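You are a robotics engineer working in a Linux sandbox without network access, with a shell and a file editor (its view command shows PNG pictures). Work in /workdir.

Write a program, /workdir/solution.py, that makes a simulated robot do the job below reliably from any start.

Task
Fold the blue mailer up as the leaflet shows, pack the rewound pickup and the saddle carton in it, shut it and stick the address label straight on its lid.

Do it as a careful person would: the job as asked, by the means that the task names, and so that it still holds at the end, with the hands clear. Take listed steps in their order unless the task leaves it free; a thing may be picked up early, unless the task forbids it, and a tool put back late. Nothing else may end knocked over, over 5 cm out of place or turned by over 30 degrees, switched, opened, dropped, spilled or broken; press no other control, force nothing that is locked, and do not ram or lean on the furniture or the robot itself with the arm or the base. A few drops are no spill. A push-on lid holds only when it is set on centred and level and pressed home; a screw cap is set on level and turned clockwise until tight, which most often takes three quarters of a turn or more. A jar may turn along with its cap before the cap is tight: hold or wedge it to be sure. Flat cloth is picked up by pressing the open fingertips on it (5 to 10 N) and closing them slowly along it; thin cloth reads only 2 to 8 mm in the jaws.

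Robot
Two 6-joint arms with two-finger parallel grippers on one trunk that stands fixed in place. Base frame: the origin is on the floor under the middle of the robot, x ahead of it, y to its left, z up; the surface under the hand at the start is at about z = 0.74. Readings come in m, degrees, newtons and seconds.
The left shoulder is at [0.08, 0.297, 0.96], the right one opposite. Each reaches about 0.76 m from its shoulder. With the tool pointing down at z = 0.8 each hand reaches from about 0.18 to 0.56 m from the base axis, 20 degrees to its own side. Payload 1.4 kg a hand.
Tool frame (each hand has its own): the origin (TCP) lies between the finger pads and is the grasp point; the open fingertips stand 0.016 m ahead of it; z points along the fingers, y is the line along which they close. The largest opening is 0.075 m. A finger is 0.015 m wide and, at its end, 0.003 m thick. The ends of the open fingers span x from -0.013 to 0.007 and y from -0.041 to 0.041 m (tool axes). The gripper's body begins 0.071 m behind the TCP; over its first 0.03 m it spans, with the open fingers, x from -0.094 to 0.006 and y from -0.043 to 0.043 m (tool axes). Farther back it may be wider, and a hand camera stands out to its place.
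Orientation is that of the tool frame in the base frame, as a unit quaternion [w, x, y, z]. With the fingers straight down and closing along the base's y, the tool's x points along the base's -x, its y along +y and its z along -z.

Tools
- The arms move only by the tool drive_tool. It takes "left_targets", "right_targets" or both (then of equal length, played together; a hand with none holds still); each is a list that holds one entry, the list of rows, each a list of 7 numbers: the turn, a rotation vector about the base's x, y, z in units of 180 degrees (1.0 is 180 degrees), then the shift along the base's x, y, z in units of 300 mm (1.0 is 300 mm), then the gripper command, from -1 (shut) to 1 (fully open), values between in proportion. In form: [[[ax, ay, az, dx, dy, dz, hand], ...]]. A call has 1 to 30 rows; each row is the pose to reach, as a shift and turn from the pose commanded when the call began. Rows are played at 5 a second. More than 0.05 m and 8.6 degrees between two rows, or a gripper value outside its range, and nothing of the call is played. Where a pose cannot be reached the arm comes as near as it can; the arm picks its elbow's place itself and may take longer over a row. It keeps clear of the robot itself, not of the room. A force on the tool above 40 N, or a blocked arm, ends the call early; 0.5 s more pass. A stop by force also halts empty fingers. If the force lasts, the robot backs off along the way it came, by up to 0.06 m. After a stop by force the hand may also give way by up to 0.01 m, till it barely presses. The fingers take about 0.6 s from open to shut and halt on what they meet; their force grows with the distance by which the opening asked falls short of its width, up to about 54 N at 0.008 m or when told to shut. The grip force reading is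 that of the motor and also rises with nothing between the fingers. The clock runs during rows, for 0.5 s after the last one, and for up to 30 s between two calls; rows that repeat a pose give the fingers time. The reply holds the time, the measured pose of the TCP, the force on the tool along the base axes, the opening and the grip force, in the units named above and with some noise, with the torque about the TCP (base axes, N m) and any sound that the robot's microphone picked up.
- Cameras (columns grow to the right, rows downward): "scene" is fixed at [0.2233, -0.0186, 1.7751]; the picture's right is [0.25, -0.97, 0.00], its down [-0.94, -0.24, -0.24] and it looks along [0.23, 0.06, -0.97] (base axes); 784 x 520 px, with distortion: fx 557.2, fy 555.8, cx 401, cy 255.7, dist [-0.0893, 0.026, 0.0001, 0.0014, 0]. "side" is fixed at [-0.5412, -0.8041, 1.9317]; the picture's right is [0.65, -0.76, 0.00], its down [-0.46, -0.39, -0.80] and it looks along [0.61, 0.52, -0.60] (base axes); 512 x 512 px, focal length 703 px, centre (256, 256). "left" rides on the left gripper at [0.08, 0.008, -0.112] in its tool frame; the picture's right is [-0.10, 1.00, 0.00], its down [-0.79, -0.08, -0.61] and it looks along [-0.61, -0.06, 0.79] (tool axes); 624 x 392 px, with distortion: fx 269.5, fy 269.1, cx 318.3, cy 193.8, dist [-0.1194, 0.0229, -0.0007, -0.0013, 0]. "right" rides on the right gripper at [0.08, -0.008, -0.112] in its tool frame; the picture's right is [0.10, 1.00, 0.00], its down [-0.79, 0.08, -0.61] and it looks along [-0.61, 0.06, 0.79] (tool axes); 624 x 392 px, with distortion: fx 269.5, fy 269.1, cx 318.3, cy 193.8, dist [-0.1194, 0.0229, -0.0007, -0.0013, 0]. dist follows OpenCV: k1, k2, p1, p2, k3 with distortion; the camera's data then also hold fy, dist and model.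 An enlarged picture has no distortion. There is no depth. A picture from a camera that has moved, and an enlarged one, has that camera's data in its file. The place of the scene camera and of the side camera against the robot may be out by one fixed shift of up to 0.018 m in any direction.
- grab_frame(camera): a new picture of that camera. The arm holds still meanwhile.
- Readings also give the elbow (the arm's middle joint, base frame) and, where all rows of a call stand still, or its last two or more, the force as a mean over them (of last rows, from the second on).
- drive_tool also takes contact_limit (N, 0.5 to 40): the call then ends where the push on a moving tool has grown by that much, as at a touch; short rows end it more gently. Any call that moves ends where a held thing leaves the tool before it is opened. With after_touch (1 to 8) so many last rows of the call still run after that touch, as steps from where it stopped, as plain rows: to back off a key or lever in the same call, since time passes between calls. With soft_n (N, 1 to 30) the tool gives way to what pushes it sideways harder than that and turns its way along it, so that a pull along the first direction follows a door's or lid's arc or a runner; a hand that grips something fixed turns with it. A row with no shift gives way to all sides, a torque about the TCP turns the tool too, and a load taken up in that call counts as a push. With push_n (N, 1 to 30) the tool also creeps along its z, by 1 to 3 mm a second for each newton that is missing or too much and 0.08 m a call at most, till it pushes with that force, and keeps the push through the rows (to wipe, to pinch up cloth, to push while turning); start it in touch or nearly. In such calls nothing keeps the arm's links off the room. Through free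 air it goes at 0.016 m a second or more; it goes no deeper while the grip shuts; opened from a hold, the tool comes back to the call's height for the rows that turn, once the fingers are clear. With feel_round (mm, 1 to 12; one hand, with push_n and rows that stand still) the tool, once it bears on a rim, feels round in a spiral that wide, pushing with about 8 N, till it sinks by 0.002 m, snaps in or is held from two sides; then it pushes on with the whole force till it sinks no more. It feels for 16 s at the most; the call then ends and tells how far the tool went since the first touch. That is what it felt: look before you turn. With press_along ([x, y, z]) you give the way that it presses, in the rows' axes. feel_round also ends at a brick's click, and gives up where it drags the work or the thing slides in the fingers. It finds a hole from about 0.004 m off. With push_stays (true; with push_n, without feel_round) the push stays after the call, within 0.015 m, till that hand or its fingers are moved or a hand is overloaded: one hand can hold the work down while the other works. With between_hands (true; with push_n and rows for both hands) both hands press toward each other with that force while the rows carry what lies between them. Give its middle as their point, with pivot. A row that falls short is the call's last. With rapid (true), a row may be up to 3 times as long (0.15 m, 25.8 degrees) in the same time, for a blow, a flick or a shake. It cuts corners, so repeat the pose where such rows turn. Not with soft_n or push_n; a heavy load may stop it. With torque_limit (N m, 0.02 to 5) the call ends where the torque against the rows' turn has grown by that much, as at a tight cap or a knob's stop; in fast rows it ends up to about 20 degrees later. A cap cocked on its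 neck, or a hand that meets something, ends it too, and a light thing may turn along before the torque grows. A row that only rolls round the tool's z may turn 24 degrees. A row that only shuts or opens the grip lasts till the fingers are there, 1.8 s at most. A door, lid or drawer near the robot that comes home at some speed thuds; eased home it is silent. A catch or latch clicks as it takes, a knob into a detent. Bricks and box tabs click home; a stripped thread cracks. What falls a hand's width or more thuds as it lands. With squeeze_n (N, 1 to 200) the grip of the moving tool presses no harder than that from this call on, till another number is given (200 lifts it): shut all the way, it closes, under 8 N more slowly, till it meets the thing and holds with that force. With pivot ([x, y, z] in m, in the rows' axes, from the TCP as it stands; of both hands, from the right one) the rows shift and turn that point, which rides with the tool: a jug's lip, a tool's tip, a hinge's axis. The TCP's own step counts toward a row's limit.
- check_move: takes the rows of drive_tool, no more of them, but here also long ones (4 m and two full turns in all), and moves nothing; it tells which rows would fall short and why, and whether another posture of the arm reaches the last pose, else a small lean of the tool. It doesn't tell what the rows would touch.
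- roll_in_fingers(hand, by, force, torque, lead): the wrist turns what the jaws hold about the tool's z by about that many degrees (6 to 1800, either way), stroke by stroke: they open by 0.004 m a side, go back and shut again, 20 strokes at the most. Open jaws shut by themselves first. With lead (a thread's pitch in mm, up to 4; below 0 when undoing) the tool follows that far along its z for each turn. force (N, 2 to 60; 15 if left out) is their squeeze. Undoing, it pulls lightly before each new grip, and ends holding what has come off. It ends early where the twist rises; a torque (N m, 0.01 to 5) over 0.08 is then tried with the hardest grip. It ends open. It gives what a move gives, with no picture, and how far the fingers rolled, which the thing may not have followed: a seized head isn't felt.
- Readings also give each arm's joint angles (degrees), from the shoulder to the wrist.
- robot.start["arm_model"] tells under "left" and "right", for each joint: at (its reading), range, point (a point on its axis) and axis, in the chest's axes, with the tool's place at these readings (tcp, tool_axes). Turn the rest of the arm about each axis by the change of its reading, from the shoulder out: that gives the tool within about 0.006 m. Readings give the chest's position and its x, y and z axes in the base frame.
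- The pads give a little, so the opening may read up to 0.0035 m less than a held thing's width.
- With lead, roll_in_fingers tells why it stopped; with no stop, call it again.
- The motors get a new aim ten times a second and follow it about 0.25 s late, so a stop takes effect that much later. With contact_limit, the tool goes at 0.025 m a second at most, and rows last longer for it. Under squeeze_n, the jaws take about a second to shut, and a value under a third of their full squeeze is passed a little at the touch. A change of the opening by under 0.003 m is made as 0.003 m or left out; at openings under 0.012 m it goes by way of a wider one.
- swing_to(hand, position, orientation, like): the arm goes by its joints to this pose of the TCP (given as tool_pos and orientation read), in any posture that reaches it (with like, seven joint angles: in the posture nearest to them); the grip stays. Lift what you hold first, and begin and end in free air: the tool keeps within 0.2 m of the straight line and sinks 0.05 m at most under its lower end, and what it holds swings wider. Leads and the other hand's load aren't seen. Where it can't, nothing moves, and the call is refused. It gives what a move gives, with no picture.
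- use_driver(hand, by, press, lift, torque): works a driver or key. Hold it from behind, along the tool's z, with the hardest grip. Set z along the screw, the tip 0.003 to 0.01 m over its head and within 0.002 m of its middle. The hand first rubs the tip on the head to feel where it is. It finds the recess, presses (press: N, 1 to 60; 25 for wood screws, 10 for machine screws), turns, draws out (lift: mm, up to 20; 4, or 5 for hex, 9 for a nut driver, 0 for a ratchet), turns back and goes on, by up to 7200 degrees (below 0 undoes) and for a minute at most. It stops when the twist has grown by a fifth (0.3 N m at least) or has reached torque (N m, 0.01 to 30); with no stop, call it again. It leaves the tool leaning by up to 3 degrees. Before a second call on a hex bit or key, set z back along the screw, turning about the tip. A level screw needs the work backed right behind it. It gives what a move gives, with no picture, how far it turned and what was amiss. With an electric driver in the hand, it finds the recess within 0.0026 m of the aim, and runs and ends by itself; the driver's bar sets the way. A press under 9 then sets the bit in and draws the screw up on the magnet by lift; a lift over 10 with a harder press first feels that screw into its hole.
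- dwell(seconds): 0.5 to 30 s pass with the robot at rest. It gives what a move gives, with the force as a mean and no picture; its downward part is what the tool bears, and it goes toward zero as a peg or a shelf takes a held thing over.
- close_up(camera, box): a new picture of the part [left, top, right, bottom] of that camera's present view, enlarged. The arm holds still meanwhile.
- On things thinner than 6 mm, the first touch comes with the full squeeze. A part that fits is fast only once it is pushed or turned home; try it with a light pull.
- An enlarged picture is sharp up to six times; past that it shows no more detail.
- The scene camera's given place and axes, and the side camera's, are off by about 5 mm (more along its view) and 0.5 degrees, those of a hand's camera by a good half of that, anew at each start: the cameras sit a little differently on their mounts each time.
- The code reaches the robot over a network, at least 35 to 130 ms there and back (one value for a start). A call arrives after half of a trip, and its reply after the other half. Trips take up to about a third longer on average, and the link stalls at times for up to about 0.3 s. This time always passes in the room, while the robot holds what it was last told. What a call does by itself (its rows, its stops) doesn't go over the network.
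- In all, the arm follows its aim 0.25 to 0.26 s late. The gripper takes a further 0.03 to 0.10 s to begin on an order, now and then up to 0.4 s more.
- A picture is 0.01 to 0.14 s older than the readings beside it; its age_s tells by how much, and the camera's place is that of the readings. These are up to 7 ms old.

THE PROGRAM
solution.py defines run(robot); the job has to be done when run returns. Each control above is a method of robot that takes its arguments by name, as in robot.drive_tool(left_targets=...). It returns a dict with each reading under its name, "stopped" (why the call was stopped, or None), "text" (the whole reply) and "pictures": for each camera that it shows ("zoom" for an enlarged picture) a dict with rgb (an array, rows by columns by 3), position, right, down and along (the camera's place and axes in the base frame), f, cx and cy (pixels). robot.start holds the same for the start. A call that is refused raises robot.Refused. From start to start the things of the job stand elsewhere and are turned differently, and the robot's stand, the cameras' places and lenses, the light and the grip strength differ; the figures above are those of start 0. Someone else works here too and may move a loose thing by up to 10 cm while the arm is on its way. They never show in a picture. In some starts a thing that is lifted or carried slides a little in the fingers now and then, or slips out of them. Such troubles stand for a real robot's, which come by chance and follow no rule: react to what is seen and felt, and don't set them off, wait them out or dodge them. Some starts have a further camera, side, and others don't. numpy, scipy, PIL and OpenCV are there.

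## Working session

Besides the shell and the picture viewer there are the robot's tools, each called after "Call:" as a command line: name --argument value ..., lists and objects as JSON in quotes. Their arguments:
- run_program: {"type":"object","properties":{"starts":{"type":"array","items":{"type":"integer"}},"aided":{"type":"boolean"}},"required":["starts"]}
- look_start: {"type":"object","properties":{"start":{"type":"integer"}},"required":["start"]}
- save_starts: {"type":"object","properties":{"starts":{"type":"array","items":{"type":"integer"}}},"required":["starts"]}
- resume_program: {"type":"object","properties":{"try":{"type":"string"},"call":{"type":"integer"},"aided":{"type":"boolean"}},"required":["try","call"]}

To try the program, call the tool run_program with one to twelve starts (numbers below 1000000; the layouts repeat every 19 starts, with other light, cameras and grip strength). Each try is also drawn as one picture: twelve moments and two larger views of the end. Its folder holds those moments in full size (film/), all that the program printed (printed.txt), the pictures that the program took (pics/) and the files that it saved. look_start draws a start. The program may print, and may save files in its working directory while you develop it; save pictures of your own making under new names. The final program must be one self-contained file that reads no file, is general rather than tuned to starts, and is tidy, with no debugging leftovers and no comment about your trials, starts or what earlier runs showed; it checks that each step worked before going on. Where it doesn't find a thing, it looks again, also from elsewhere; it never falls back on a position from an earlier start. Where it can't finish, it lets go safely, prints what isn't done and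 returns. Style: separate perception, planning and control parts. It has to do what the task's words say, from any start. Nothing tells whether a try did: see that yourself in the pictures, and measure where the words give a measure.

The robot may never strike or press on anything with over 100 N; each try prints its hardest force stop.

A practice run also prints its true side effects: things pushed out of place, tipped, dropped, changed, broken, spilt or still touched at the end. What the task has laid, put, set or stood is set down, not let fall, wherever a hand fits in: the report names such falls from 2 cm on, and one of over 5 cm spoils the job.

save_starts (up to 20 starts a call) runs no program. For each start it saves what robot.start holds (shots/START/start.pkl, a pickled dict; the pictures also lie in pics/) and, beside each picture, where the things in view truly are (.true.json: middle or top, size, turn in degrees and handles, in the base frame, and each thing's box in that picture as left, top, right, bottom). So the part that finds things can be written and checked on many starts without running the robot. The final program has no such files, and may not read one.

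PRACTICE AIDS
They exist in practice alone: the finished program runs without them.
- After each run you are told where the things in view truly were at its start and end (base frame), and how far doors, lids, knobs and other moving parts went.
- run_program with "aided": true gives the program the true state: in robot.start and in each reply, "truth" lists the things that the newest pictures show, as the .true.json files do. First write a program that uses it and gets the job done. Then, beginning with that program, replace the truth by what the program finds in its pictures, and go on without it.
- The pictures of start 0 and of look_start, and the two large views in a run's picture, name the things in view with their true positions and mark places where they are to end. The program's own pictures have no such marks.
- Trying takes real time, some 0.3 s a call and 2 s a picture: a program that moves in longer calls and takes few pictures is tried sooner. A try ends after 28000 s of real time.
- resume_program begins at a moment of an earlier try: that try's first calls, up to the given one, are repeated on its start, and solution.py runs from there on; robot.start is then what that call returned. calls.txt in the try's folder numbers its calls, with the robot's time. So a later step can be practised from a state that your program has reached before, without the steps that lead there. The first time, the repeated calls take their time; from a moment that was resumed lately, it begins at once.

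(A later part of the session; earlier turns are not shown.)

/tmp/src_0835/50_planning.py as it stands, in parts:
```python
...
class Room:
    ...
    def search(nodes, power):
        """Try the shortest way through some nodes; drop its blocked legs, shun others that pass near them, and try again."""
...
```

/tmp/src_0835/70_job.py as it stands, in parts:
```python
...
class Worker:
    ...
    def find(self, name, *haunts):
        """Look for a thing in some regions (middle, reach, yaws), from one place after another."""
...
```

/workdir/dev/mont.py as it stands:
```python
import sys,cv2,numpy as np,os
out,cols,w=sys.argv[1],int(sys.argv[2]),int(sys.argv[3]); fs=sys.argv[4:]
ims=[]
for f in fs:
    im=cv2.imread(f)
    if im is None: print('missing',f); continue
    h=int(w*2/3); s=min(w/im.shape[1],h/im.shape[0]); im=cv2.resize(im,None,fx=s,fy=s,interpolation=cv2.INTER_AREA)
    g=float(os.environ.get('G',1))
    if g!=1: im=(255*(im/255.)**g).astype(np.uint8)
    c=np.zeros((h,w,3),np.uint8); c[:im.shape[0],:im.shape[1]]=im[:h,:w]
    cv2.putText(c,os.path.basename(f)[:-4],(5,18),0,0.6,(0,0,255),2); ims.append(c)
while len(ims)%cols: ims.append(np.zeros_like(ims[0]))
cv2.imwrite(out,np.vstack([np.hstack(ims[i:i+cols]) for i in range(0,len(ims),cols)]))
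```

```bash
cd /workdir; for s in 76 77 79 83 85 86 88 89 90 78; do echo == $s; sed -n '/===== roll_sides/,/===== pack/p' runs/115_start$s/log.txt | grep -E "9/9|8/8 .*o(8|9|10|7|11)\.|WAY .*roll_stroke|!!" | cut -c1-150; done; cd runs/115_start78/pics;  G=0.7 python3 /workdir/dev/mont.py /tmp/m78.png 2 700 $(ls *.png | sort -n | awk -F_ '$1>325' | head -6)
```

```text
== 76
WAY left roll_stroke['left',-1] (442,15,-81) 62@-157c-73 61@-145c-64 49@-122c-66 40@-90c-90
  !![270] stopped in row 28 (left hand): the held thing left the tool; the commanded pose is now the measured one ['stopped in row 28 (left hand): the
[272] 9/9 l[-79,2,31] e[1,2,3] F[0,-1,-1] o9.2 M[2,0]y0t0 lt=70/90 lo=90/90 li=110/90
  !![277] None ['heard: click']
WAY right roll_stroke['right',1] (407,-1,-89) 64@-34c-117 61@-35c-116 43@-47c-107 40@-90c-90
[313] 9/9 r[78,0,31] e[-2,0,3] F[3,0,0] o16.0 M[0,1]y-0t0 ro=90/90 rt=79/90 ri=88/90
  !![326] None ['heard: click']
== 77
WAY left roll_stroke['left',-1] (359,2,-111) 64@-146c-63 55@-142c-67 43@-108c-77 40@-90c-90
  !![292] stopped in row 30 (left hand): the held thing left the tool; the commanded pose is now the measured one ['stopped in row 30 (left hand): the
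[294] 9/9 l[-82,0,32] e[-2,0,4] F[-1,-3,1] o9.9 M[-1,0]y-0t0 li=108/90 lt=71/90 lo=90/90
  !![300] None ['heard: click']
WAY right roll_stroke['right',1] (420,99,-90) 64@-34c-117 61@-35c-116 49@-58c-114 40@-90c-90
[344] 9/9 r[81,1,31] e[2,1,3] F[-1,0,0] o9.9 M[0,3]y0t0 ro=90/90 rt=69/90 ri=109/90
  !![349] None ['heard: click']
== 79
WAY left roll_stroke['left',-1] (383,-85,-101) 64@-146c-63 61@-145c-64 49@-122c-66 40@-90c-90
[296] 9/9 l[-80,1,32] e[0,1,4] F[0,-1,1] o10.3 M[0,1]y0t0 li=108/90 lt=69/90 lo=90/90
  !![311] None ['heard: click']
WAY right roll_stroke['right',1] (439,19,-90) 64@-34c-117 61@-35c-116 49@-58c-114 40@-90c-90
  !![353] stopped in row 29 (right hand): the held thing left the tool; the commanded pose is now the measured one ['stopped in row 29 (right hand): t
[355] 9/9 r[83,3,32] e[3,3,4] F[0,-1,2] o9.4 M[1,2]y0t0 ro=90/90 rt=70/90 ri=110/90
  !![368] None ['heard: click']
== 83
WAY left roll_stroke['left',-1] (429,-4,-80) 62@-157c-73 61@-145c-64 49@-122c-66 40@-90c-90
  !![298] stopped in row 29 (left hand): the held thing left the tool; the commanded pose is now the measured one ['stopped in row 29 (left hand): the
[300] 9/9 l[-83,2,29] e[-3,2,1] F[-1,1,0] o9.4 M[0,0]y-0t0 lo=90/90 lt=70/90 li=110/90
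  !![308] None ['heard: click']
WAY right roll_stroke['right',1] (418,141,-70) 64@-34c-117 61@-35c-116 49@-58c-114 40@-90c-90
[344] 9/9 r[77,0,32] e[-3,0,4] F[4,-7,2] o15.1 M[-1,1]y1t0 ro=90/90 rt=79/90 ri=88/90
  !![357] None ['heard: click']
== 85
WAY left roll_stroke['left',-1] (387,16,-110) 64@-146c-63 61@-145c-64 49@-122c-66 40@-90c-90
  !![302] stopped in row 29 (left hand): the held thing left the tool; the commanded pose is now the measured one ['stopped in row 29 (left hand): the
[304] 9/9 l[-81,1,30] e[-2,1,2] F[-1,-2,-1] o9.2 M[0,0]y-0t0 lo=90/90 lt=70/90 li=110/90
  !![309] None ['heard: click']
WAY right roll_stroke['right',1] (421,58,-90) 64@-34c-117 61@-35c-116 49@-58c-114 40@-90c-90
  !![354] stopped in row 29 (right hand): the held thing left the tool; the commanded pose is now the measured one ['stopped in row 29 (right hand): t
[356] 9/9 r[82,1,31] e[2,1,3] F[0,0,1] o9.5 M[1,2]y-0t0 ro=90/90 rt=73/90 ri=107/90
  !![360] None ['heard: click']
== 86
WAY left roll_stroke['left',-1] (388,-103,-100) 64@-146c-63 61@-145c-64 49@-122c-66 40@-90c-90
  !![279] stopped in row 29 (left hand): the held thing left the tool; the commanded pose is now the measured one ['stopped in row 29 (left hand): the
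  !![280] stopped in row 1 (left hand): the held thing left the tool; the commanded pose is now the measured one ['stopped in row 1 (left hand): the h
[281] 9/9 l[-81,0,29] e[-1,0,1] F[0,-1,0] o8.6 M[0,1]y0t0 li=112/90 lt=68/90 lo=90/90
  !![301] None ['heard: click']
WAY right roll_stroke['right',1] (438,17,-81) 64@-34c-117 61@-35c-116 49@-58c-114 40@-90c-90
[344] 9/9 r[80,2,32] e[0,2,4] F[3,-5,2] o15.8 M[0,2]y1t0 ro=90/90 rt=79/90 ri=87/90
  !![358] None ['heard: click']
== 88
WAY left roll_stroke['left',-1] (386,-60,-100) 64@-146c-63 55@-142c-67 43@-108c-77 40@-90c-90
  !![336] stopped in row 28 (left hand): the held thing left the tool; the commanded pose is now the measured one ['stopped in row 28 (left hand): the
  !![337] stopped in row 2 (left hand): the held thing left the tool; the commanded pose is now the measured one ['stopped in row 2 (left hand): the h
[338] 9/9 l[-82,1,32] e[-3,1,4] F[-1,-1,3] o9.2 M[-2,1]y-0t0 li=111/90 lt=69/90 lo=90/90
  !![353] None ['heard: click']
WAY right roll_stroke['right',1] (383,78,-80) 64@-34c-117 61@-35c-116 49@-58c-114 40@-90c-90
  !![397] stopped in row 29 (right hand): the held thing left the tool; the commanded pose is now the measured one ['stopped in row 29 (right hand): t
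  !![398] stopped in row 2 (right hand): the held thing left the tool; the commanded pose is now the measured one ['stopped in row 2 (right hand): the
[399] 9/9 r[83,0,30] e[4,0,2] F[3,-3,0] o10.4 M[1,3]y-0t0 rt=70/90 ro=90/90 ri=108/90
  !![403] None ['heard: click']
== 89
WAY left roll_stroke['left',-1] (385,-80,-100) 64@-146c-63 61@-145c-64 49@-122c-66 40@-90c-90
[286] 9/9 l[-81,3,33] e[-2,3,4] F[1,0,1] o11.3 M[0,2]y-0t0 lo=90/90 lt=69/90 li=106/90
  !![292] None ['heard: click']
WAY right roll_stroke['right',1] (446,-60,-99) 62@-23c-107 61@-35c-116 49@-58c-114 40@-90c-90
[326] 9/9 r[75,0,31] e[-4,0,3] F[-1,0,1] o15.5 M[-3,2]y0t0 rt=79/90 ro=90/90 ri=88/90
  !![338] None ['heard: click']
== 90
WAY left roll_stroke['left',-1] (426,-48,-90) 64@-146c-63 61@-145c-64 49@-122c-66 40@-90c-90
[280] 9/9 l[-81,1,33] e[-1,1,5] F[-1,-1,2] o10.8 M[1,-1]y-0t0 li=107/90 lt=69/90 lo=90/90
  !![285] None ['heard: click']
WAY right roll_stroke['right',1] (398,83,-79) 64@-34c-117 61@-35c-116 49@-58c-114 40@-90c-90
[319] 9/9 r[77,5,36] e[-2,5,8] F[1,0,2] o14.6 M[-1,1]y1t0 ro=90/90 rt=78/90 ri=89/90
  !![334] None ['heard: click']
== 78
WAY left roll_stroke['left',-1] (404,138,-111) 62@-157c-73 61@-145c-64 49@-122c-66 40@-90c-90
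  !![301] stopped in row 28 (left hand): the held thing left the tool; the commanded pose is now the measured one ['stopped in row 28 (left hand): the
[303] 9/9 l[-82,2,33] e[-2,2,5] F[0,-2,1] o9.3 M[-3,1]y-1t0 lt=69/90 lo=90/90 li=111/90
WAY left roll_stroke['left',-1] (410,137,-111) 64@-146c-63 55@-142c-67 49@-122c-66 40@-90c-90
[341] 8/8 l[-80,-4,28] e[0,-4,-1] F[1,0,0] o9.0 M[1,1]y-0t0 lt=72/92 li=108/90
  !![356] stopped in row 8 (left hand): the arm was blocked; the commanded pose is now the measured one ['stopped in row 8 (left hand): the arm was bl
WAY left roll_stroke['left',-1] (398,119,-101) 64@-146c-63 55@-142c-67 43@-133c-73 30@-90c-90
[384] 8/8 l[-79,-1,28] e[1,-1,0] F[0,3,-2] o9.8 M[0,0]y-0t0 lt=73/92 li=107/90
WAY left roll_stroke['left',-1] (426,160,-101) 61@-168c-81 62@-157c-73 49@-122c-66 40@-90c-90
[426] 8/8 l[-82,-3,28] e[-2,-3,0] F[-1,-3,0] o10.1 M[-1,1]y0t1 front=81/86 lt=66/90 lo=90/90 li=113/90
```

View /tmp/m78.png

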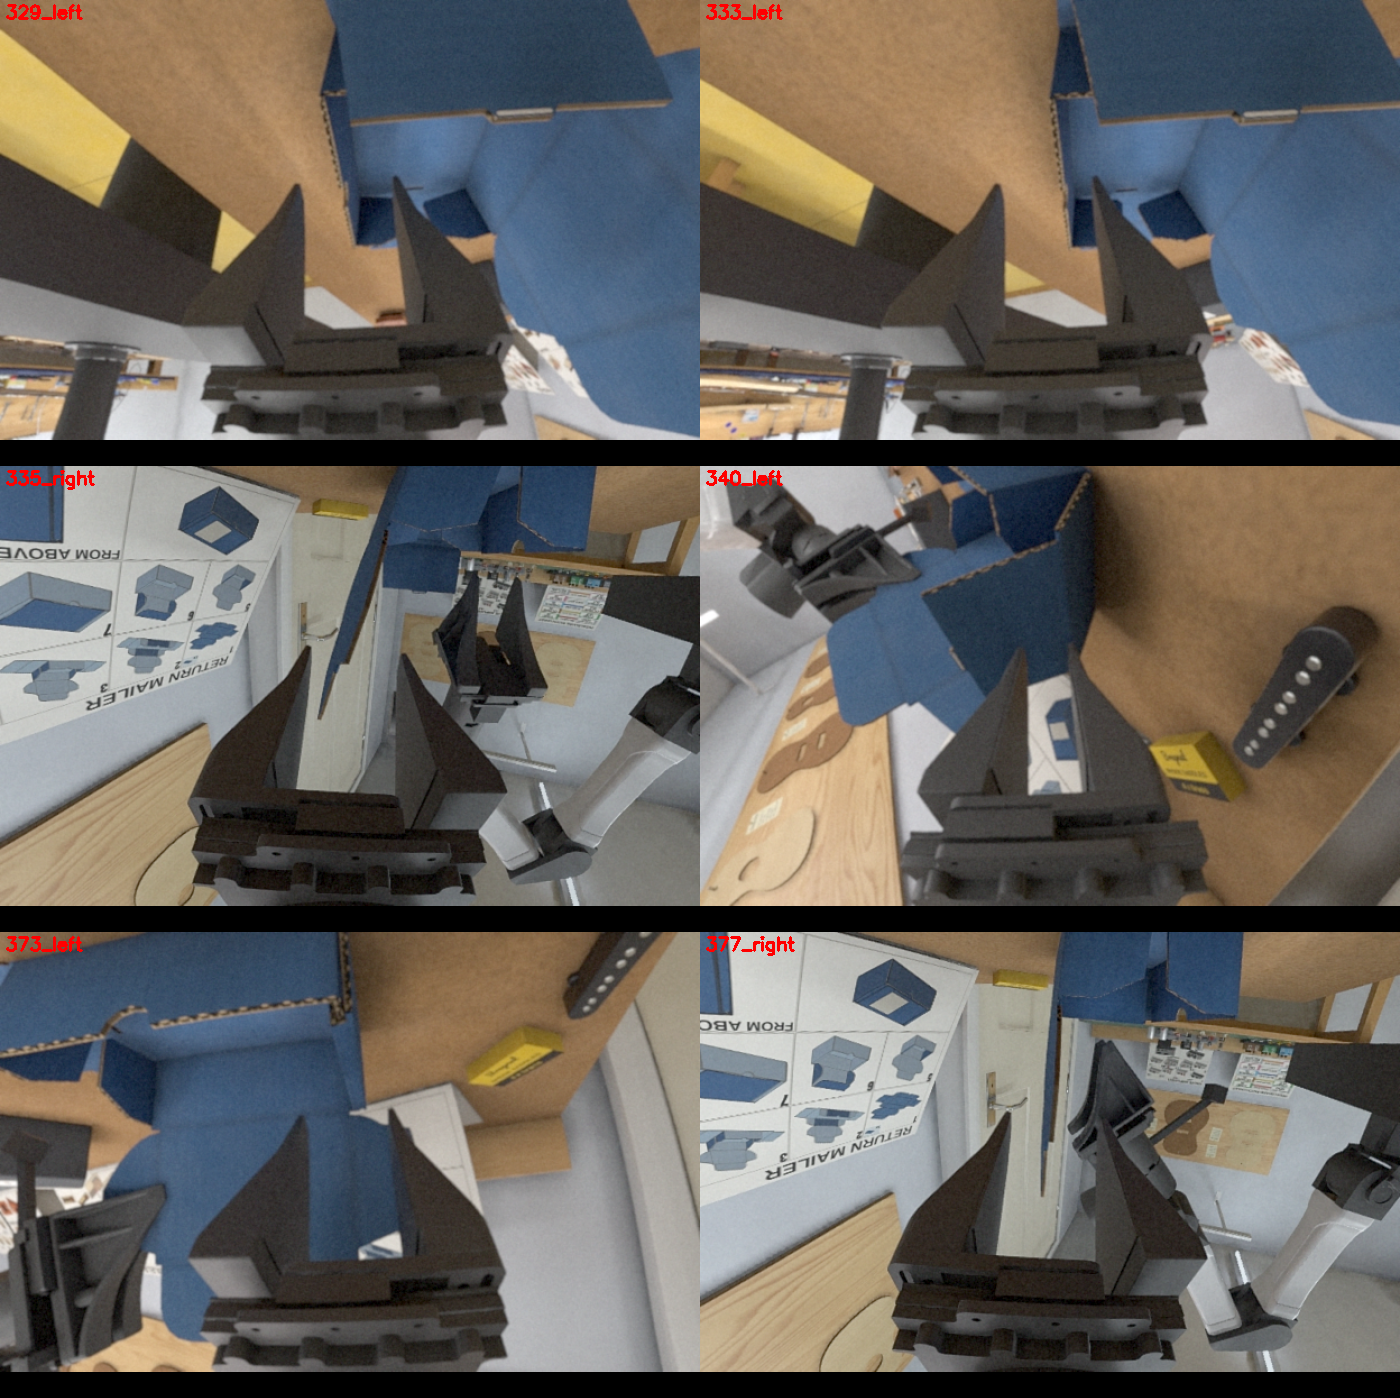

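```bash
cd /workdir; cat > /tmp/lt.py <<'E'
import glob,re
for f in sorted(glob.glob('runs/11[25]_start*/log.txt')+glob.glob('runs/10[0-9]_start*/log.txt')):
    t=open(f).read()
    i=t.find('WAY left roll_stroke')
    if i<0: continue
    s=t[i:]
    seen=re.search(r'seen.*',s)[0]
    p=re.search(r'\[(\d+)\] 9/9.*',s); c=re.search(r'\[(\d+)\] None \[.heard: click',s)
    a=t.find('===== fold_ears'); fr=re.findall(r'seen.*?(front=\S+ back=\S+)',t[:a])[-1:] if a>0 else ''
    pre=re.findall(r'seen.*?(front=\S+)',t[:i])[-4:]
    print(f[5:17],fr,pre,re.search(r'front=\S+ back=\S+',seen)[0] if 'back' in seen else seen, p and c and int(c[1])-int(p[1]), p and p[0][p[0].find('o'):])
E
python3 /tmp/lt.py; sed -n '/===== raise_walls/,/===== fold_ears/p' runs/115_start78/log.txt | cut -c1-170 | tail -42; grep -n "def sprung_back" -A14 src/20_things.py; grep -n "ear" src/20_things.py
```

```text
100_start25/  ['front=78', 'front=80', 'front=78', 'front=78'] front=88 back=83 None o10.3 M[-2,2]y0t0 li=-2/90 lt=4/92 lo=29/90
106_start38/ ['front=85 back=78'] ['front=91', 'front=84', 'front=84', 'front=83'] front=82 back=86 4 o9.2 M[1,1]y-0t0 li=109/90 lt=71/90 lo=90/90
106_start45/ ['front=85 back=81'] ['front=92', 'front=84', 'front=83', 'front=80'] front=82 back=87 14 o10.8 M[0,-1]y0t0 lo=90/90 lt=69/90 li=107/90
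106_start47/ ['front=86 back=79'] ['front=91', 'front=86', 'front=85', 'front=84'] front=87 back=86 5 o14.2 M[-1,0]y-0t0 li=94/90 lt=75/90 lo=91/90
106_start48/ ['front=86 back=80'] ['front=81', 'front=91', 'front=92', 'front=87'] front=88 back=85 5 o12.9 M[-2,0]y-0t0 li=99/90 lt=72/90 lo=91/90
106_start50/ ['front=85 back=79'] ['front=91', 'front=85', 'front=84', 'front=82'] front=86 back=86 4 o9.4 M[-1,-1]y0t0 li=107/90 lt=73/90 lo=90/90
106_start51/ ['front=85 back=80'] ['front=91', 'front=85', 'front=83', 'front=85'] front=82 back=87 14 o8.3 M[1,1]y0t0 lo=90/90 lt=68/90 li=112/90
106_start53/ ['front=83 back=79'] ['front=90', 'front=85', 'front=84', 'front=85'] front=83 back=87 14 o8.8 M[1,0]y0t0 lo=90/90 li=112/90 lt=68/90
106_start56/ ['front=85 back=78'] ['front=91', 'front=84', 'front=83', 'front=81'] front=81 back=86 20 o9.2 M[-1,0]y0t0 li=110/90 lt=70/90 lo=90/90
112_start57/ ['front=85 back=79'] ['front=90', 'front=84', 'front=83', 'front=85'] front=81 back=86 5 o9.2 M[1,0]y-1t0 li=110/90 lt=70/90 lo=90/90
112_start59/ ['front=57 back=79'] ['front=90', 'front=59', 'front=56', 'front=55'] front=55 back=88 None o20.1 M[-6,-1]y1t0 front=56/86 lo=89/90 lt=38/90 li=116/90
112_start61/ ['front=83 back=79'] ['front=90', 'front=84', 'front=83', 'front=82'] front=83 back=88 5 o10.3 M[-2,1]y-1t0 lo=90/90 lt=70/90 li=108/90
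112_start62/ ['front=83 back=79'] ['front=84', 'front=91', 'front=90', 'front=87'] front=83 back=87 4 o10.9 M[1,1]y0t0 lo=90/90 lt=69/90 li=107/90
112_start63/ ['front=86 back=79'] ['front=84', 'front=91', 'front=92', 'front=87'] front=84 back=87 4 o9.4 M[0,0]y-0t3 li=107/90 lt=73/90 lo=90/90
112_start65/ ['front=86 back=79'] ['front=91', 'front=85', 'front=84', 'front=82'] front=81 back=88 7 o9.4 M[-1,1]y-0t2 lo=90/90 lt=70/90 li=110/90
112_start68/ ['front=86 back=80'] ['front=84', 'front=92', 'front=92', 'front=86'] front=87 back=87 14 o9.3 M[1,-1]y-0t4 lt=70/90 li=110/90 lo=90/90
112_start73/ ['front=84 back=76'] ['front=84', 'front=91', 'front=92', 'front=85'] front=82 back=86 5 o9.6 M[-1,0]y0t0 li=107/90 lt=73/90 lo=90/90
112_start74/ ['front=85 back=81'] ['front=84', 'front=91', 'front=92', 'front=86'] front=87 back=87 14 o9.4 M[0,0]y0t4 lo=90/90 li=108/90 lt=72/90
115_start76/ ['front=85 back=79'] ['front=92', 'front=84', 'front=84', 'front=86'] front=82 back=87 5 o9.2 M[2,0]y0t0 lt=70/90 lo=90/90 li=110/90
115_start77/ ['front=85 back=80'] ['front=84', 'front=84', 'front=83', 'front=83'] front=82 back=87 6 o9.9 M[-1,0]y-0t0 li=108/90 lt=71/90 lo=90/90
115_start78/ ['front=82 back=79'] ['front=92', 'front=84', 'front=84', 'front=82'] front=80 back=87 None o9.3 M[-3,1]y-1t0 lt=69/90 lo=90/90 li=111/90
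115_start79/ ['front=85 back=79'] ['front=92', 'front=85', 'front=84', 'front=86'] front=83 back=87 15 o10.3 M[0,1]y0t0 li=108/90 lt=69/90 lo=90/90
115_start83/ ['front=85 back=79'] ['front=92', 'front=84', 'front=83', 'front=85'] front=81 back=87 8 o9.4 M[0,0]y-0t0 lo=90/90 lt=70/90 li=110/90
115_start85/ ['front=86 back=78'] ['front=90', 'front=85', 'front=84', 'front=85'] front=86 back=88 5 o9.2 M[0,0]y-0t0 lo=90/90 lt=70/90 li=110/90
115_start86/ ['front=85 back=80'] ['front=92', 'front=85', 'front=84', 'front=86'] front=85 back=87 20 o8.6 M[0,1]y0t0 li=112/90 lt=68/90 lo=90/90
115_start88/ ['front=85 back=78'] ['front=90', 'front=86', 'front=85', 'front=86'] front=87 back=86 15 o9.2 M[-2,1]y-0t0 li=111/90 lt=69/90 lo=90/90
115_start89/ ['front=84 back=78'] ['front=90', 'front=84', 'front=84', 'front=85'] front=85 back=87 6 o11.3 M[0,2]y-0t0 lo=90/90 lt=69/90 li=106/90
115_start90/ ['front=87 back=78'] ['front=92', 'front=86', 'front=85', 'front=87'] front=88 back=87 5 o10.8 M[1,-1]y-0t0 li=107/90 lt=69/90 lo=90/90
[99] 8/8 l[-114,49,29] e[-5,1,-9] F[1,5,-5] o2.1 M[-1,0]y0t0 lbe=-4/20 back=98/100
[101] 7/7 l[-146,82,54] e[2,0,2] F[1,-2,1] o25.8 M[-1,0]y0t0 lbe=5/8 back=52/55
[102] seen l d[8,0,1]y-1 OFF[-9,0]y1 back=58!52 lbe=5 rbe=18
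CK 102 102
cost 0.1
WAY right tip_stroke[45] (337,58,-80) 12@-90c44
[106] seen r d[-9,3,0]y1 back=53 lbe=6 rbe=20
[107] 2/2 r[45,102,70] e[0,-1,2] F[1,-3,0] o0.0 M[0,-1]y1t0 
[108] 3/3 r[45,133,13] e[0,-1,3] F[-3,5,-1] o0.0 M[0,1]y1t50 
[109] 1/1 r[46,132,24] e[1,-3,-5] F[0,0,-2] o0.0 M[0,1]y1t50 
[110] seen r d[1,1,0]y-0 base=50 back=50 lbe=5 rbe=20
CK 110 110
WAY left strokes[] (340,67,-79)->(340,80,-80) 30@-90c-180 10@-90c-180 10@90c-180 14@-91c179
[113] seen l d[2,0,0]y0 base=51 back=49 lbe=5 rbe=19
[114] 4/4 l[-31,-39,113] e[1,2,3] F[1,-2,2] o2.6 M[-2,-2]y-0t48 front=10/0
[115] 5/5 l[-47,-39,41] e[0,3,1] F[2,0,4] o2.6 M[-1,5]y-0t0 front=98/100
[116] 3/3 l[-35,-86,57] e[-3,-1,-3] F[0,1,-1] o50.6 M[-5,10]y-1t0 front=49/49
[117] seen l d[-3,12,0]y-2 front=48 back=49 lbe=5 rbe=21
CK 117 117
cost 2.3
[119] seen l d[-4,-2,-1]y0 front=49 back=49 lbe=5 rbe=21
[120] pin 24@150c-178  l[-3,28,0] e[-3,-2,-6] F[0,-2,19] o0.0 M[1,0]y-0t0 
WAY right front_stroke[22] (349,88,-81) 12@-90c-0 24@-90c-0
[122] seen r d[-1,2,1]y-0 front=49 back=49 lbe=5 rbe=21
[123] 3/3 r[22,-92,28] e[0,-1,0] F[0,-1,0] o0.0 M[1,-1]y-0t0 
[124] 7/7 r[24,-21,30] e[2,-7,3] F[3,-7,6] o0.0 M[1,0]y-0t0 rfe=-5/0 front=137/147 lfe=-5/0
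[126] 4/4 r[24,-74,41] e[2,0,-3] F[-2,2,-2] o0.0 M[1,0]y-0t0 front=82/79
[127] seen r d[1,-1,0]y-0 front=82 back=49 lbe=5 rbe=21
CK 127 127
cost 3.2
[130] seen l d[1,-2,-1]y-0 front=83 back=47 lbe=5 rbe=17
[131] pin 24@-180c-69  l[-140,0,-1] e[-5,0,-6] F[1,-2,17] o0.0 M[0,2]y0t0 
WAY right regrip_stroke['back','right',143,(111,85),12,55,-1] (347,87,-82) 41@31c153 35@-7c-176 60@-49c-151 36@14c173
[134] seen r d[0,3,1]y-0 front=84 back=49 lbe=5 rbe=19
[135] 4/4 r[114,62,26] e[3,-3,-5] F[0,3,-1] o1.9 M[0,-1]y0t0 back=60/61 rbe=5/19
[136] 7/7 r[115,25,18] e[4,0,-4] F[1,3,7] o2.9 M[0,-3]y0t0 lbe=-1/5 rbe=-1/19
[138] 7/7 r[136,62,66] e[-1,-2,-5] F[-1,-1,0] o26.4 M[0,-3]y-1t0 rbe=8/8
[139] seen r d[-1,-2,0]y-1 front=84 back=80?12 lbe=5 rbe=8?12
CK 139 139
[144] seen s d[1,-2,-1]y-0 front=82 back=79 lbe=5 rbe=9
CK raise_walls 144
===== fold_ears
111:    def sprung_back(self, angles, held=False):
112-        """The mailer after creases were bent to these angles and let go: they keep about half."""
113-        share = 0.58 if held else 0.52
114-        return self.folded({name: max(self.angles[name], share * angle - 3) for name, angle in angles.items()})
115-
116-    def distances(self, points, names=PANELS, within=np.inf):
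117-        """How far each point is from the nearest of these panels; exact up to the given distance."""
118-        frames = self.panel_frames()
119-        nearest = np.full(len(points), np.inf, points.dtype)
120-        for name in names:
121-            panel, frame = PANELS[name], frames[name].astype(points.dtype)
122-            above = np.abs(points @ frame[:3, 2] - frame[:3, 3] @ frame[:3, 2] - CARD / 2) - CARD / 2
123-            near = np.flatnonzero(above < within)
124-            flat = frame[:3, :2].T @ (points[near] - frame[:3, 3]).T
125-            beside = (panel.normals.astype(points.dtype) @ flat - panel.limits.astype(points.dtype)[:, None]).max(0)
48:    ear = [(80, 55), (123.5, 55), (127.5, 59), (127.5, 92), (102, 106), (80, 107.3)]
54:        add("front ear", "front", 80, [(x, -y) for x, y in ear])
55:        add("back ear", "back", 80, ear)
65:EARS = {wall: [f"{side} {wall} ear" for side in SIDE] for wall in ("front", "back")}
69:    """The mailer's place on the table and the angle of each crease; the base's angle tips it back over its rear edge."""
117:        """How far each point is from the nearest of these panels; exact up to the given distance."""
119:        nearest = np.full(len(points), np.inf, points.dtype)
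123:            near = np.flatnonzero(above < within)
124:            flat = frame[:3, :2].T @ (points[near] - frame[:3, 3]).T
126:            nearest[near] = np.minimum(nearest[near], np.hypot(np.maximum(beside, 0), np.maximum(above[near], 0)))
127:        return nearest
```

```bash
cd /workdir; sed -n '/===== fold_flaps/,/===== shut_lid/p' runs/115_start76/log.txt | grep -vE "^CK" | cut -c1-175 | head -120
```

```text
===== fold_flaps
cost 5.0
WAY right lid_hold_stroke['right',-40,-1,91,91] (408,39,-69) 40@-1c-179
[376] seen r d[0,-2,-2]y-0 
[377] 4/4 r[60,50,106] e[1,1,1] F[1,3,2] o2.3 M[1,2]y-0t0 
[378] 2/2 r[60,50,104] e[1,0,-1] F[0,-2,6] o2.3 M[1,2]y-0t0 
WAY left tuck_stroke[10] (406,38,-70) 24@180c-69 12@-135c-67
[380] seen l d[1,1,3]y-1 
[381] 1/1 l[10,68,202] e[0,0,2] F[-2,-3,-1] o0.0 M[0,0]y0t0 
[407] push 4.6N H[-1,-3,0]r[0,0,1]o2.3 l[11,9,142] e[-1,-1,-1] F[5,2,4] o0.0 M[0,0]y0t0 tuck=112/120
[410] 4/4 l[11,16,193] e[1,-1,2] F[-2,-2,-1] o0.0 M[-1,1]y0t0 tuck=67/67
[411] seen l d[-3,0,0]y-0 tuck=67
cost 2.0
WAY right edge_hold_stroke['front',(30,-93),42,22,-1,12] (406,41,-71) 22@-2c0
[416] seen r d[0,1,-5]y-1 
[417] 4/4 r[30,-51,46] e[0,1,3] F[-1,1,2] o2.4 M[1,3]y-1t1 
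[418] 1/1 r[30,-52,44] e[0,0,1] F[2,0,12] o2.4 M[1,3]y-1t1 
WAY left wing_stroke['left'] (407,41,-71) 36@150c-48 36@170c-51 36@-170c-50 36@-150c-48
[420] seen l d[2,0,2]y2 
[421] 1/1 l[-107,68,88] e[-1,-1,-3] F[0,2,-2] o0.0 M[0,2]y-1t1 
[439] push 1.9N H[-2,-3,0]r[-1,0,0]o2.4 l[-44,31,101] e[-5,2,0] F[-4,-4,-1] o0.0 M[0,2]y-1t0 lw=138/155
[442] 4/4 l[-92,17,103] e[2,3,0] F[1,1,-1] o0.0 M[0,2]y-1t0 lw=81/88
[443] seen l d[0,2,0]y-1 lw=80
cost 1.9
WAY right edge_hold_stroke['front',(30,-93),42,22,-1,12] (410,39,-70) 22@-2c0
[446] seen r d[2,1,-1]y-2 lw=80
[447] 4/4 r[30,-51,45] e[0,1,3] F[1,-1,2] o2.4 M[0,3]y-0t0 
[448] 1/1 r[31,-52,43] e[1,0,0] F[0,1,12] o2.4 M[0,3]y-0t0 
WAY left wing_stroke['left'] (411,38,-72) 36@-150c-48 48@-150c-50 36@-150c-48
[450] seen l d[-1,2,1]y1 lw=79
[451] 1/1 l[-99,17,105] e[0,0,1] F[-1,-3,0] o0.0 M[1,0]y-1t0 
[461] push 2.2N H[-2,-3,0]r[-1,0,0]o2.4 l[-43,33,102] e[-2,3,2] F[-2,-3,0] o0.0 M[1,0]y-1t0 lw=147/155
[464] 4/4 l[-93,16,103] e[1,3,-1] F[1,2,-1] o0.0 M[1,0]y-1t0 lw=87/88
[465] seen l d[0,0,-1]y-0 lw=86
cost 2.4
WAY left edge_hold_stroke['front',(-30,-93),42,0,1,12] (413,39,-72) 1@-90c-180
[469] seen l d[1,2,1]y-0 
[470] 4/4 l[-29,-53,44] e[1,-1,2] F[1,1,0] o2.5 M[0,0]y-0t0 
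[471] 1/1 l[-29,-54,44] e[1,-2,1] F[-3,-2,12] o2.5 M[0,0]y-0t0 
WAY right wing_stroke['right'] (415,38,-72) 36@10c152 48@15c146 60@10c138 48@-0c148
[474] seen r d[-2,-2,-4]y0 
[475] 1/1 r[108,70,92] e[3,0,1] F[-1,-2,0] o0.0 M[1,1]y-0t0 
  !![487] None ['right hand out of reach, approached as far as the arm can: row 2 (row 2: the arm would meet the other arm; short by 0.009 m and 1.0 degrees)']
  !![488] None ['right hand out of reach, approached as far as the arm can: row 2 (row 2: the arm would meet the other arm; short by 0.004 m and 0.0 degrees)']
  !![491] None ['right hand out of reach, approached as far as the arm can: row 1 (row 1: the arm would meet the other arm; short by 0.006 m and 1.0 degrees)']
  !![492] None ['right hand out of reach, approached as far as the arm can: row 5 (row 5: the arm would meet the other arm; short by 0.01 m and 1.0 degrees)']
  !![495] None ['right hand out of reach, approached as far as the arm can: row 1 (row 1: the arm would meet the other arm; short by 0.006 m and 0.0 degrees)']
  !![496] None ['right hand out of reach, approached as far as the arm can: row 5 (row 5: the arm would meet the other arm; short by 0.01 m and 1.0 degrees)']
  !![499] None ['right hand out of reach, approached as far as the arm can: row 1 (row 1: the arm would meet the other arm; short by 0.006 m and 0.0 degrees)']
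  !![500] None ['right hand out of reach, approached as far as the arm can: row 5 (row 5: the arm would meet the other arm; short by 0.008 m and 1.0 degrees)']
  !![502] None ['left hand out of reach, approached as far as the arm can: row 1 (row 1: the arm would meet the other arm; short by 0.006 m and 1.0 degrees)']
  !![504] None ['right hand out of reach, approached as far as the arm can: row 1 (row 1: the arm would meet the other arm; short by 0.006 m and 2.0 degrees)']
  !![505] None ['right hand out of reach, approached as far as the arm can: row 5 (row 5: the arm would meet the other arm; short by 0.008 m and 3.0 degrees)']
  !![506] None ['right hand out of reach, approached as far as the arm can: row 5 (row 5: the arm would meet the other arm; short by 0.011 m and 4.0 degrees)']
  !![508] None ['left hand out of reach, approached as far as the arm can: row 1 (row 1: the arm would meet the other arm; short by 0.008 m and 1.0 degrees)']
  !![510] None ['right hand out of reach, approached as far as the arm can: row 1 (row 1: the arm would meet the other arm; short by 0.009 m and 1.0 degrees)']
  !![511] None ['right hand out of reach, approached as far as the arm can: row 3 (row 3: the arm would meet the other arm; short by 0.003 m and 1.0 degrees)']
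  !![512] None ['right hand out of reach, approached as far as the arm can: row 6 (row 6: the arm would meet the other arm; short by 0.006 m and 1.0 degrees)']
  !![513] None ['right hand out of reach, approached as far as the arm can: row 5 (row 5: the arm would meet the other arm; short by 0.01 m and 1.0 degrees)']
[518] push 4.4N H[-1,-6,0]r[-1,0,1]o2.5 r[55,50,107] e[25,27,10] F[0,-6,4] o0.0 M[-2,-2]y2t0 lid=6/-5 rw=41/155
[521] 4/4 r[108,20,98] e[15,6,-6] F[-1,-4,0] o0.0 M[1,-5]y-1t0 rw=41/88
[522] seen r d[3,-7,1]y-2 rw=41
cost 2.4
WAY left edge_hold_stroke['front',(-30,-93),42,0,1,12] (407,35,-74) 1@-90c180
[527] seen l d[-1,3,2]y1 rw=41
[528] 4/4 l[-29,-53,45] e[1,-1,2] F[1,1,1] o2.5 M[0,-1]y1t0 
[529] 1/1 l[-29,-54,44] e[1,-2,2] F[-1,-2,12] o2.5 M[0,-1]y1t0 
WAY right wing_stroke['right'] (410,36,-73) 36@10c152 48@15c146 60@10c138 48@15c146
[532] seen r d[-2,-3,-1]y-0 rw=40
[533] 1/1 r[112,39,103] e[1,0,-2] F[0,3,-1] o0.0 M[1,1]y1t0 
  !![541] None ['right hand out of reach, approached as far as the arm can: row 2 (row 2: the arm would meet the other arm; short by 0.009 m and 1.0 degrees)']
  !![542] None ['right hand out of reach, approached as far as the arm can: row 3 (row 3: the arm would meet the other arm; short by 0.004 m and 0.0 degrees)']
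  !![545] None ['right hand out of reach, approached as far as the arm can: row 1 (row 1: the arm would meet the other arm; short by 0.007 m and 1.0 degrees)']
  !![546] None ['right hand out of reach, approached as far as the arm can: row 4 (row 4: the arm would meet the other arm; short by 0.004 m and 1.0 degrees)']
  !![547] None ['right hand out of reach, approached as far as the arm can: row 5 (row 5: the arm would meet the other arm; short by 0.005 m and 0.0 degrees)']
  !![550] None ['right hand out of reach, approached as far as the arm can: row 1 (row 1: the arm would meet the other arm; short by 0.01 m and 1.0 degrees)']
  !![551] None ['right hand out of reach, approached as far as the arm can: row 2 (row 2: the arm would meet the other arm; short by 0.003 m and 0.0 degrees)']
  !![552] None ['right hand out of reach, approached as far as the arm can: row 7 (row 7: the arm would meet the other arm; short by 0.012 m and 1.0 degrees)']
  !![553] None ['right hand out of reach, approached as far as the arm can: row 3 (row 3: the arm would meet the other arm; short by 0.004 m and 0.0 degrees)']
  !![556] None ['right hand out of reach, approached as far as the arm can: row 1 (row 1: the arm would meet the other arm; short by 0.005 m and 0.0 degrees)']
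  !![557] None ['right hand out of reach, approached as far as the arm can: row 5 (row 5: the arm would meet the other arm; short by 0.008 m and 0.0 degrees)']
  !![558] None ['right hand out of reach, approached as far as the arm can: row 5 (row 5: the arm would meet the other arm; short by 0.01 m and 0.0 degrees)']
  !![559] None ['right hand out of reach, approached as far as the arm can: row 3 (row 3: the arm would meet the other arm; short by 0.003 m and 0.0 degrees)']
[566] push 8.5N H[1,-3,0]r[0,0,0]o2.5 r[51,38,102] e[16,13,2] F[3,1,-1] o0.0 M[1,1]y1t0 lid=-5/-5 rw=149/155
[569] 4/4 r[105,10,102] e[12,-3,-2] F[0,-3,1] o0.0 M[1,1]y1t0 rw=87/88
[570] seen r d[3,0,-1]y0 rw=85
===== shut_lid
```

```bash
cd /workdir; sed -n '/===== fold_flaps/,/===== shut_lid/p' runs/115_start79/log.txt | grep -E "WAY|cost|Trying|^[lr] " | cut -c1-175 | head -50; echo; sed -n '/===== shut_lid/,/===== label/p' runs/115_start85/log.txt | grep -E "WAY|cost|Trying|^[lr] |seen" | cut -c1-175 | head -30;  grep -h "route took" runs/115_*/log.txt | head; head -8 runs/115_start88/log.txt | cut -c1-250
```

```text
cost 3.4
WAY left lid_hold_stroke['left',74,-1,91,91] (441,-62,-70) 74@-180c177
WAY right tuck_stroke[-10] (437,-61,-72) 12@-90c180
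cost 5.0
WAY right edge_hold_stroke['front',(30,-93),42,0,1,12] (439,-63,-74) 1@-90c-180
WAY left wing_stroke['left'] (443,-61,-74) 24@150c-46 24@180c-48 36@-170c-50 48@-165c-54
cost inf
r ['right'] 13 1.3
Trying again to fold the right wing: no place for the mailer where the card can be reached.
cost 3.4
WAY left edge_hold_stroke['front',(-30,-93),42,-22,1,12] (442,-60,-74) 22@-178c180
WAY right wing_stroke['right'] (446,-60,-72) 60@-10c116 36@-10c155
cost 2.7
WAY right strokes[] (444,-61,-72)->(440,-80,-60) 1@-90c0 1@-84c6 1@-78c12
WAY left edge_hold_stroke['front',(-30,-93),42,-22,1,12] (443,-80,-62) 22@-178c180
WAY right wing_stroke['right'] (442,-81,-60) 48@-30c161

cost 2.0
WAY left shut_stroke[1,15,-1] (437,54,-90) 15@-172c179 26@-126c174 39@-115c171 15@180c180
[503] seen l d[-3,4,2]y0 
l [] 17 0=j3:-90
Trying again to shut the lid: no way to reach the card.
[506] seen s d[0,-6,0]y-0 
cost 4.4
WAY right strokes[] (435,57,-90)->(320,140,-80) 1@-90c-0 1@-88c2 1@-85c5 1@-80c10
[508] seen r d[2,6,0]y-0 
[512] seen r d[1,1,0]y-1 lid=5!-1
WAY left shut_stroke[1,0,-1] (321,139,-81) 3@-90c180 22@-90c-180 36@-90c-180 0@-180c180
[516] seen l d[0,1,0]y1 
[533] seen l d[2,-9,0]y-0 lid=90
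WAY left look_stroke[(0,0,40),(-1,0,1)] (314,136,-80) 24@180c-180
[536] seen l d[-3,1,-1]y0 lid=89
===== get_ready
survey 175.0 270.0 feeder[486, -317]-110/[491, -295, 777] -110 t0 carton[252, 153]164/[258, 172, 748] 164 t0 pickup[385, 164]8/[390, 183, 748] 9 t0
Trying again to calibrate: the blank was not seen often enough.
[37] seen s d[-1,2,1]y0 OFF[-22,1]y-0 
cal [0.6 1.1] 25
survey 180.0 285.0 feeder[488, -296]-110/[491, -295, 777] -110 t0 carton[255, 170]164/[258, 172, 748] 164 t0 pickup[386, 181]8/[390, 183, 748] 9 t0
CK get_ready 70
===== clear_table
```

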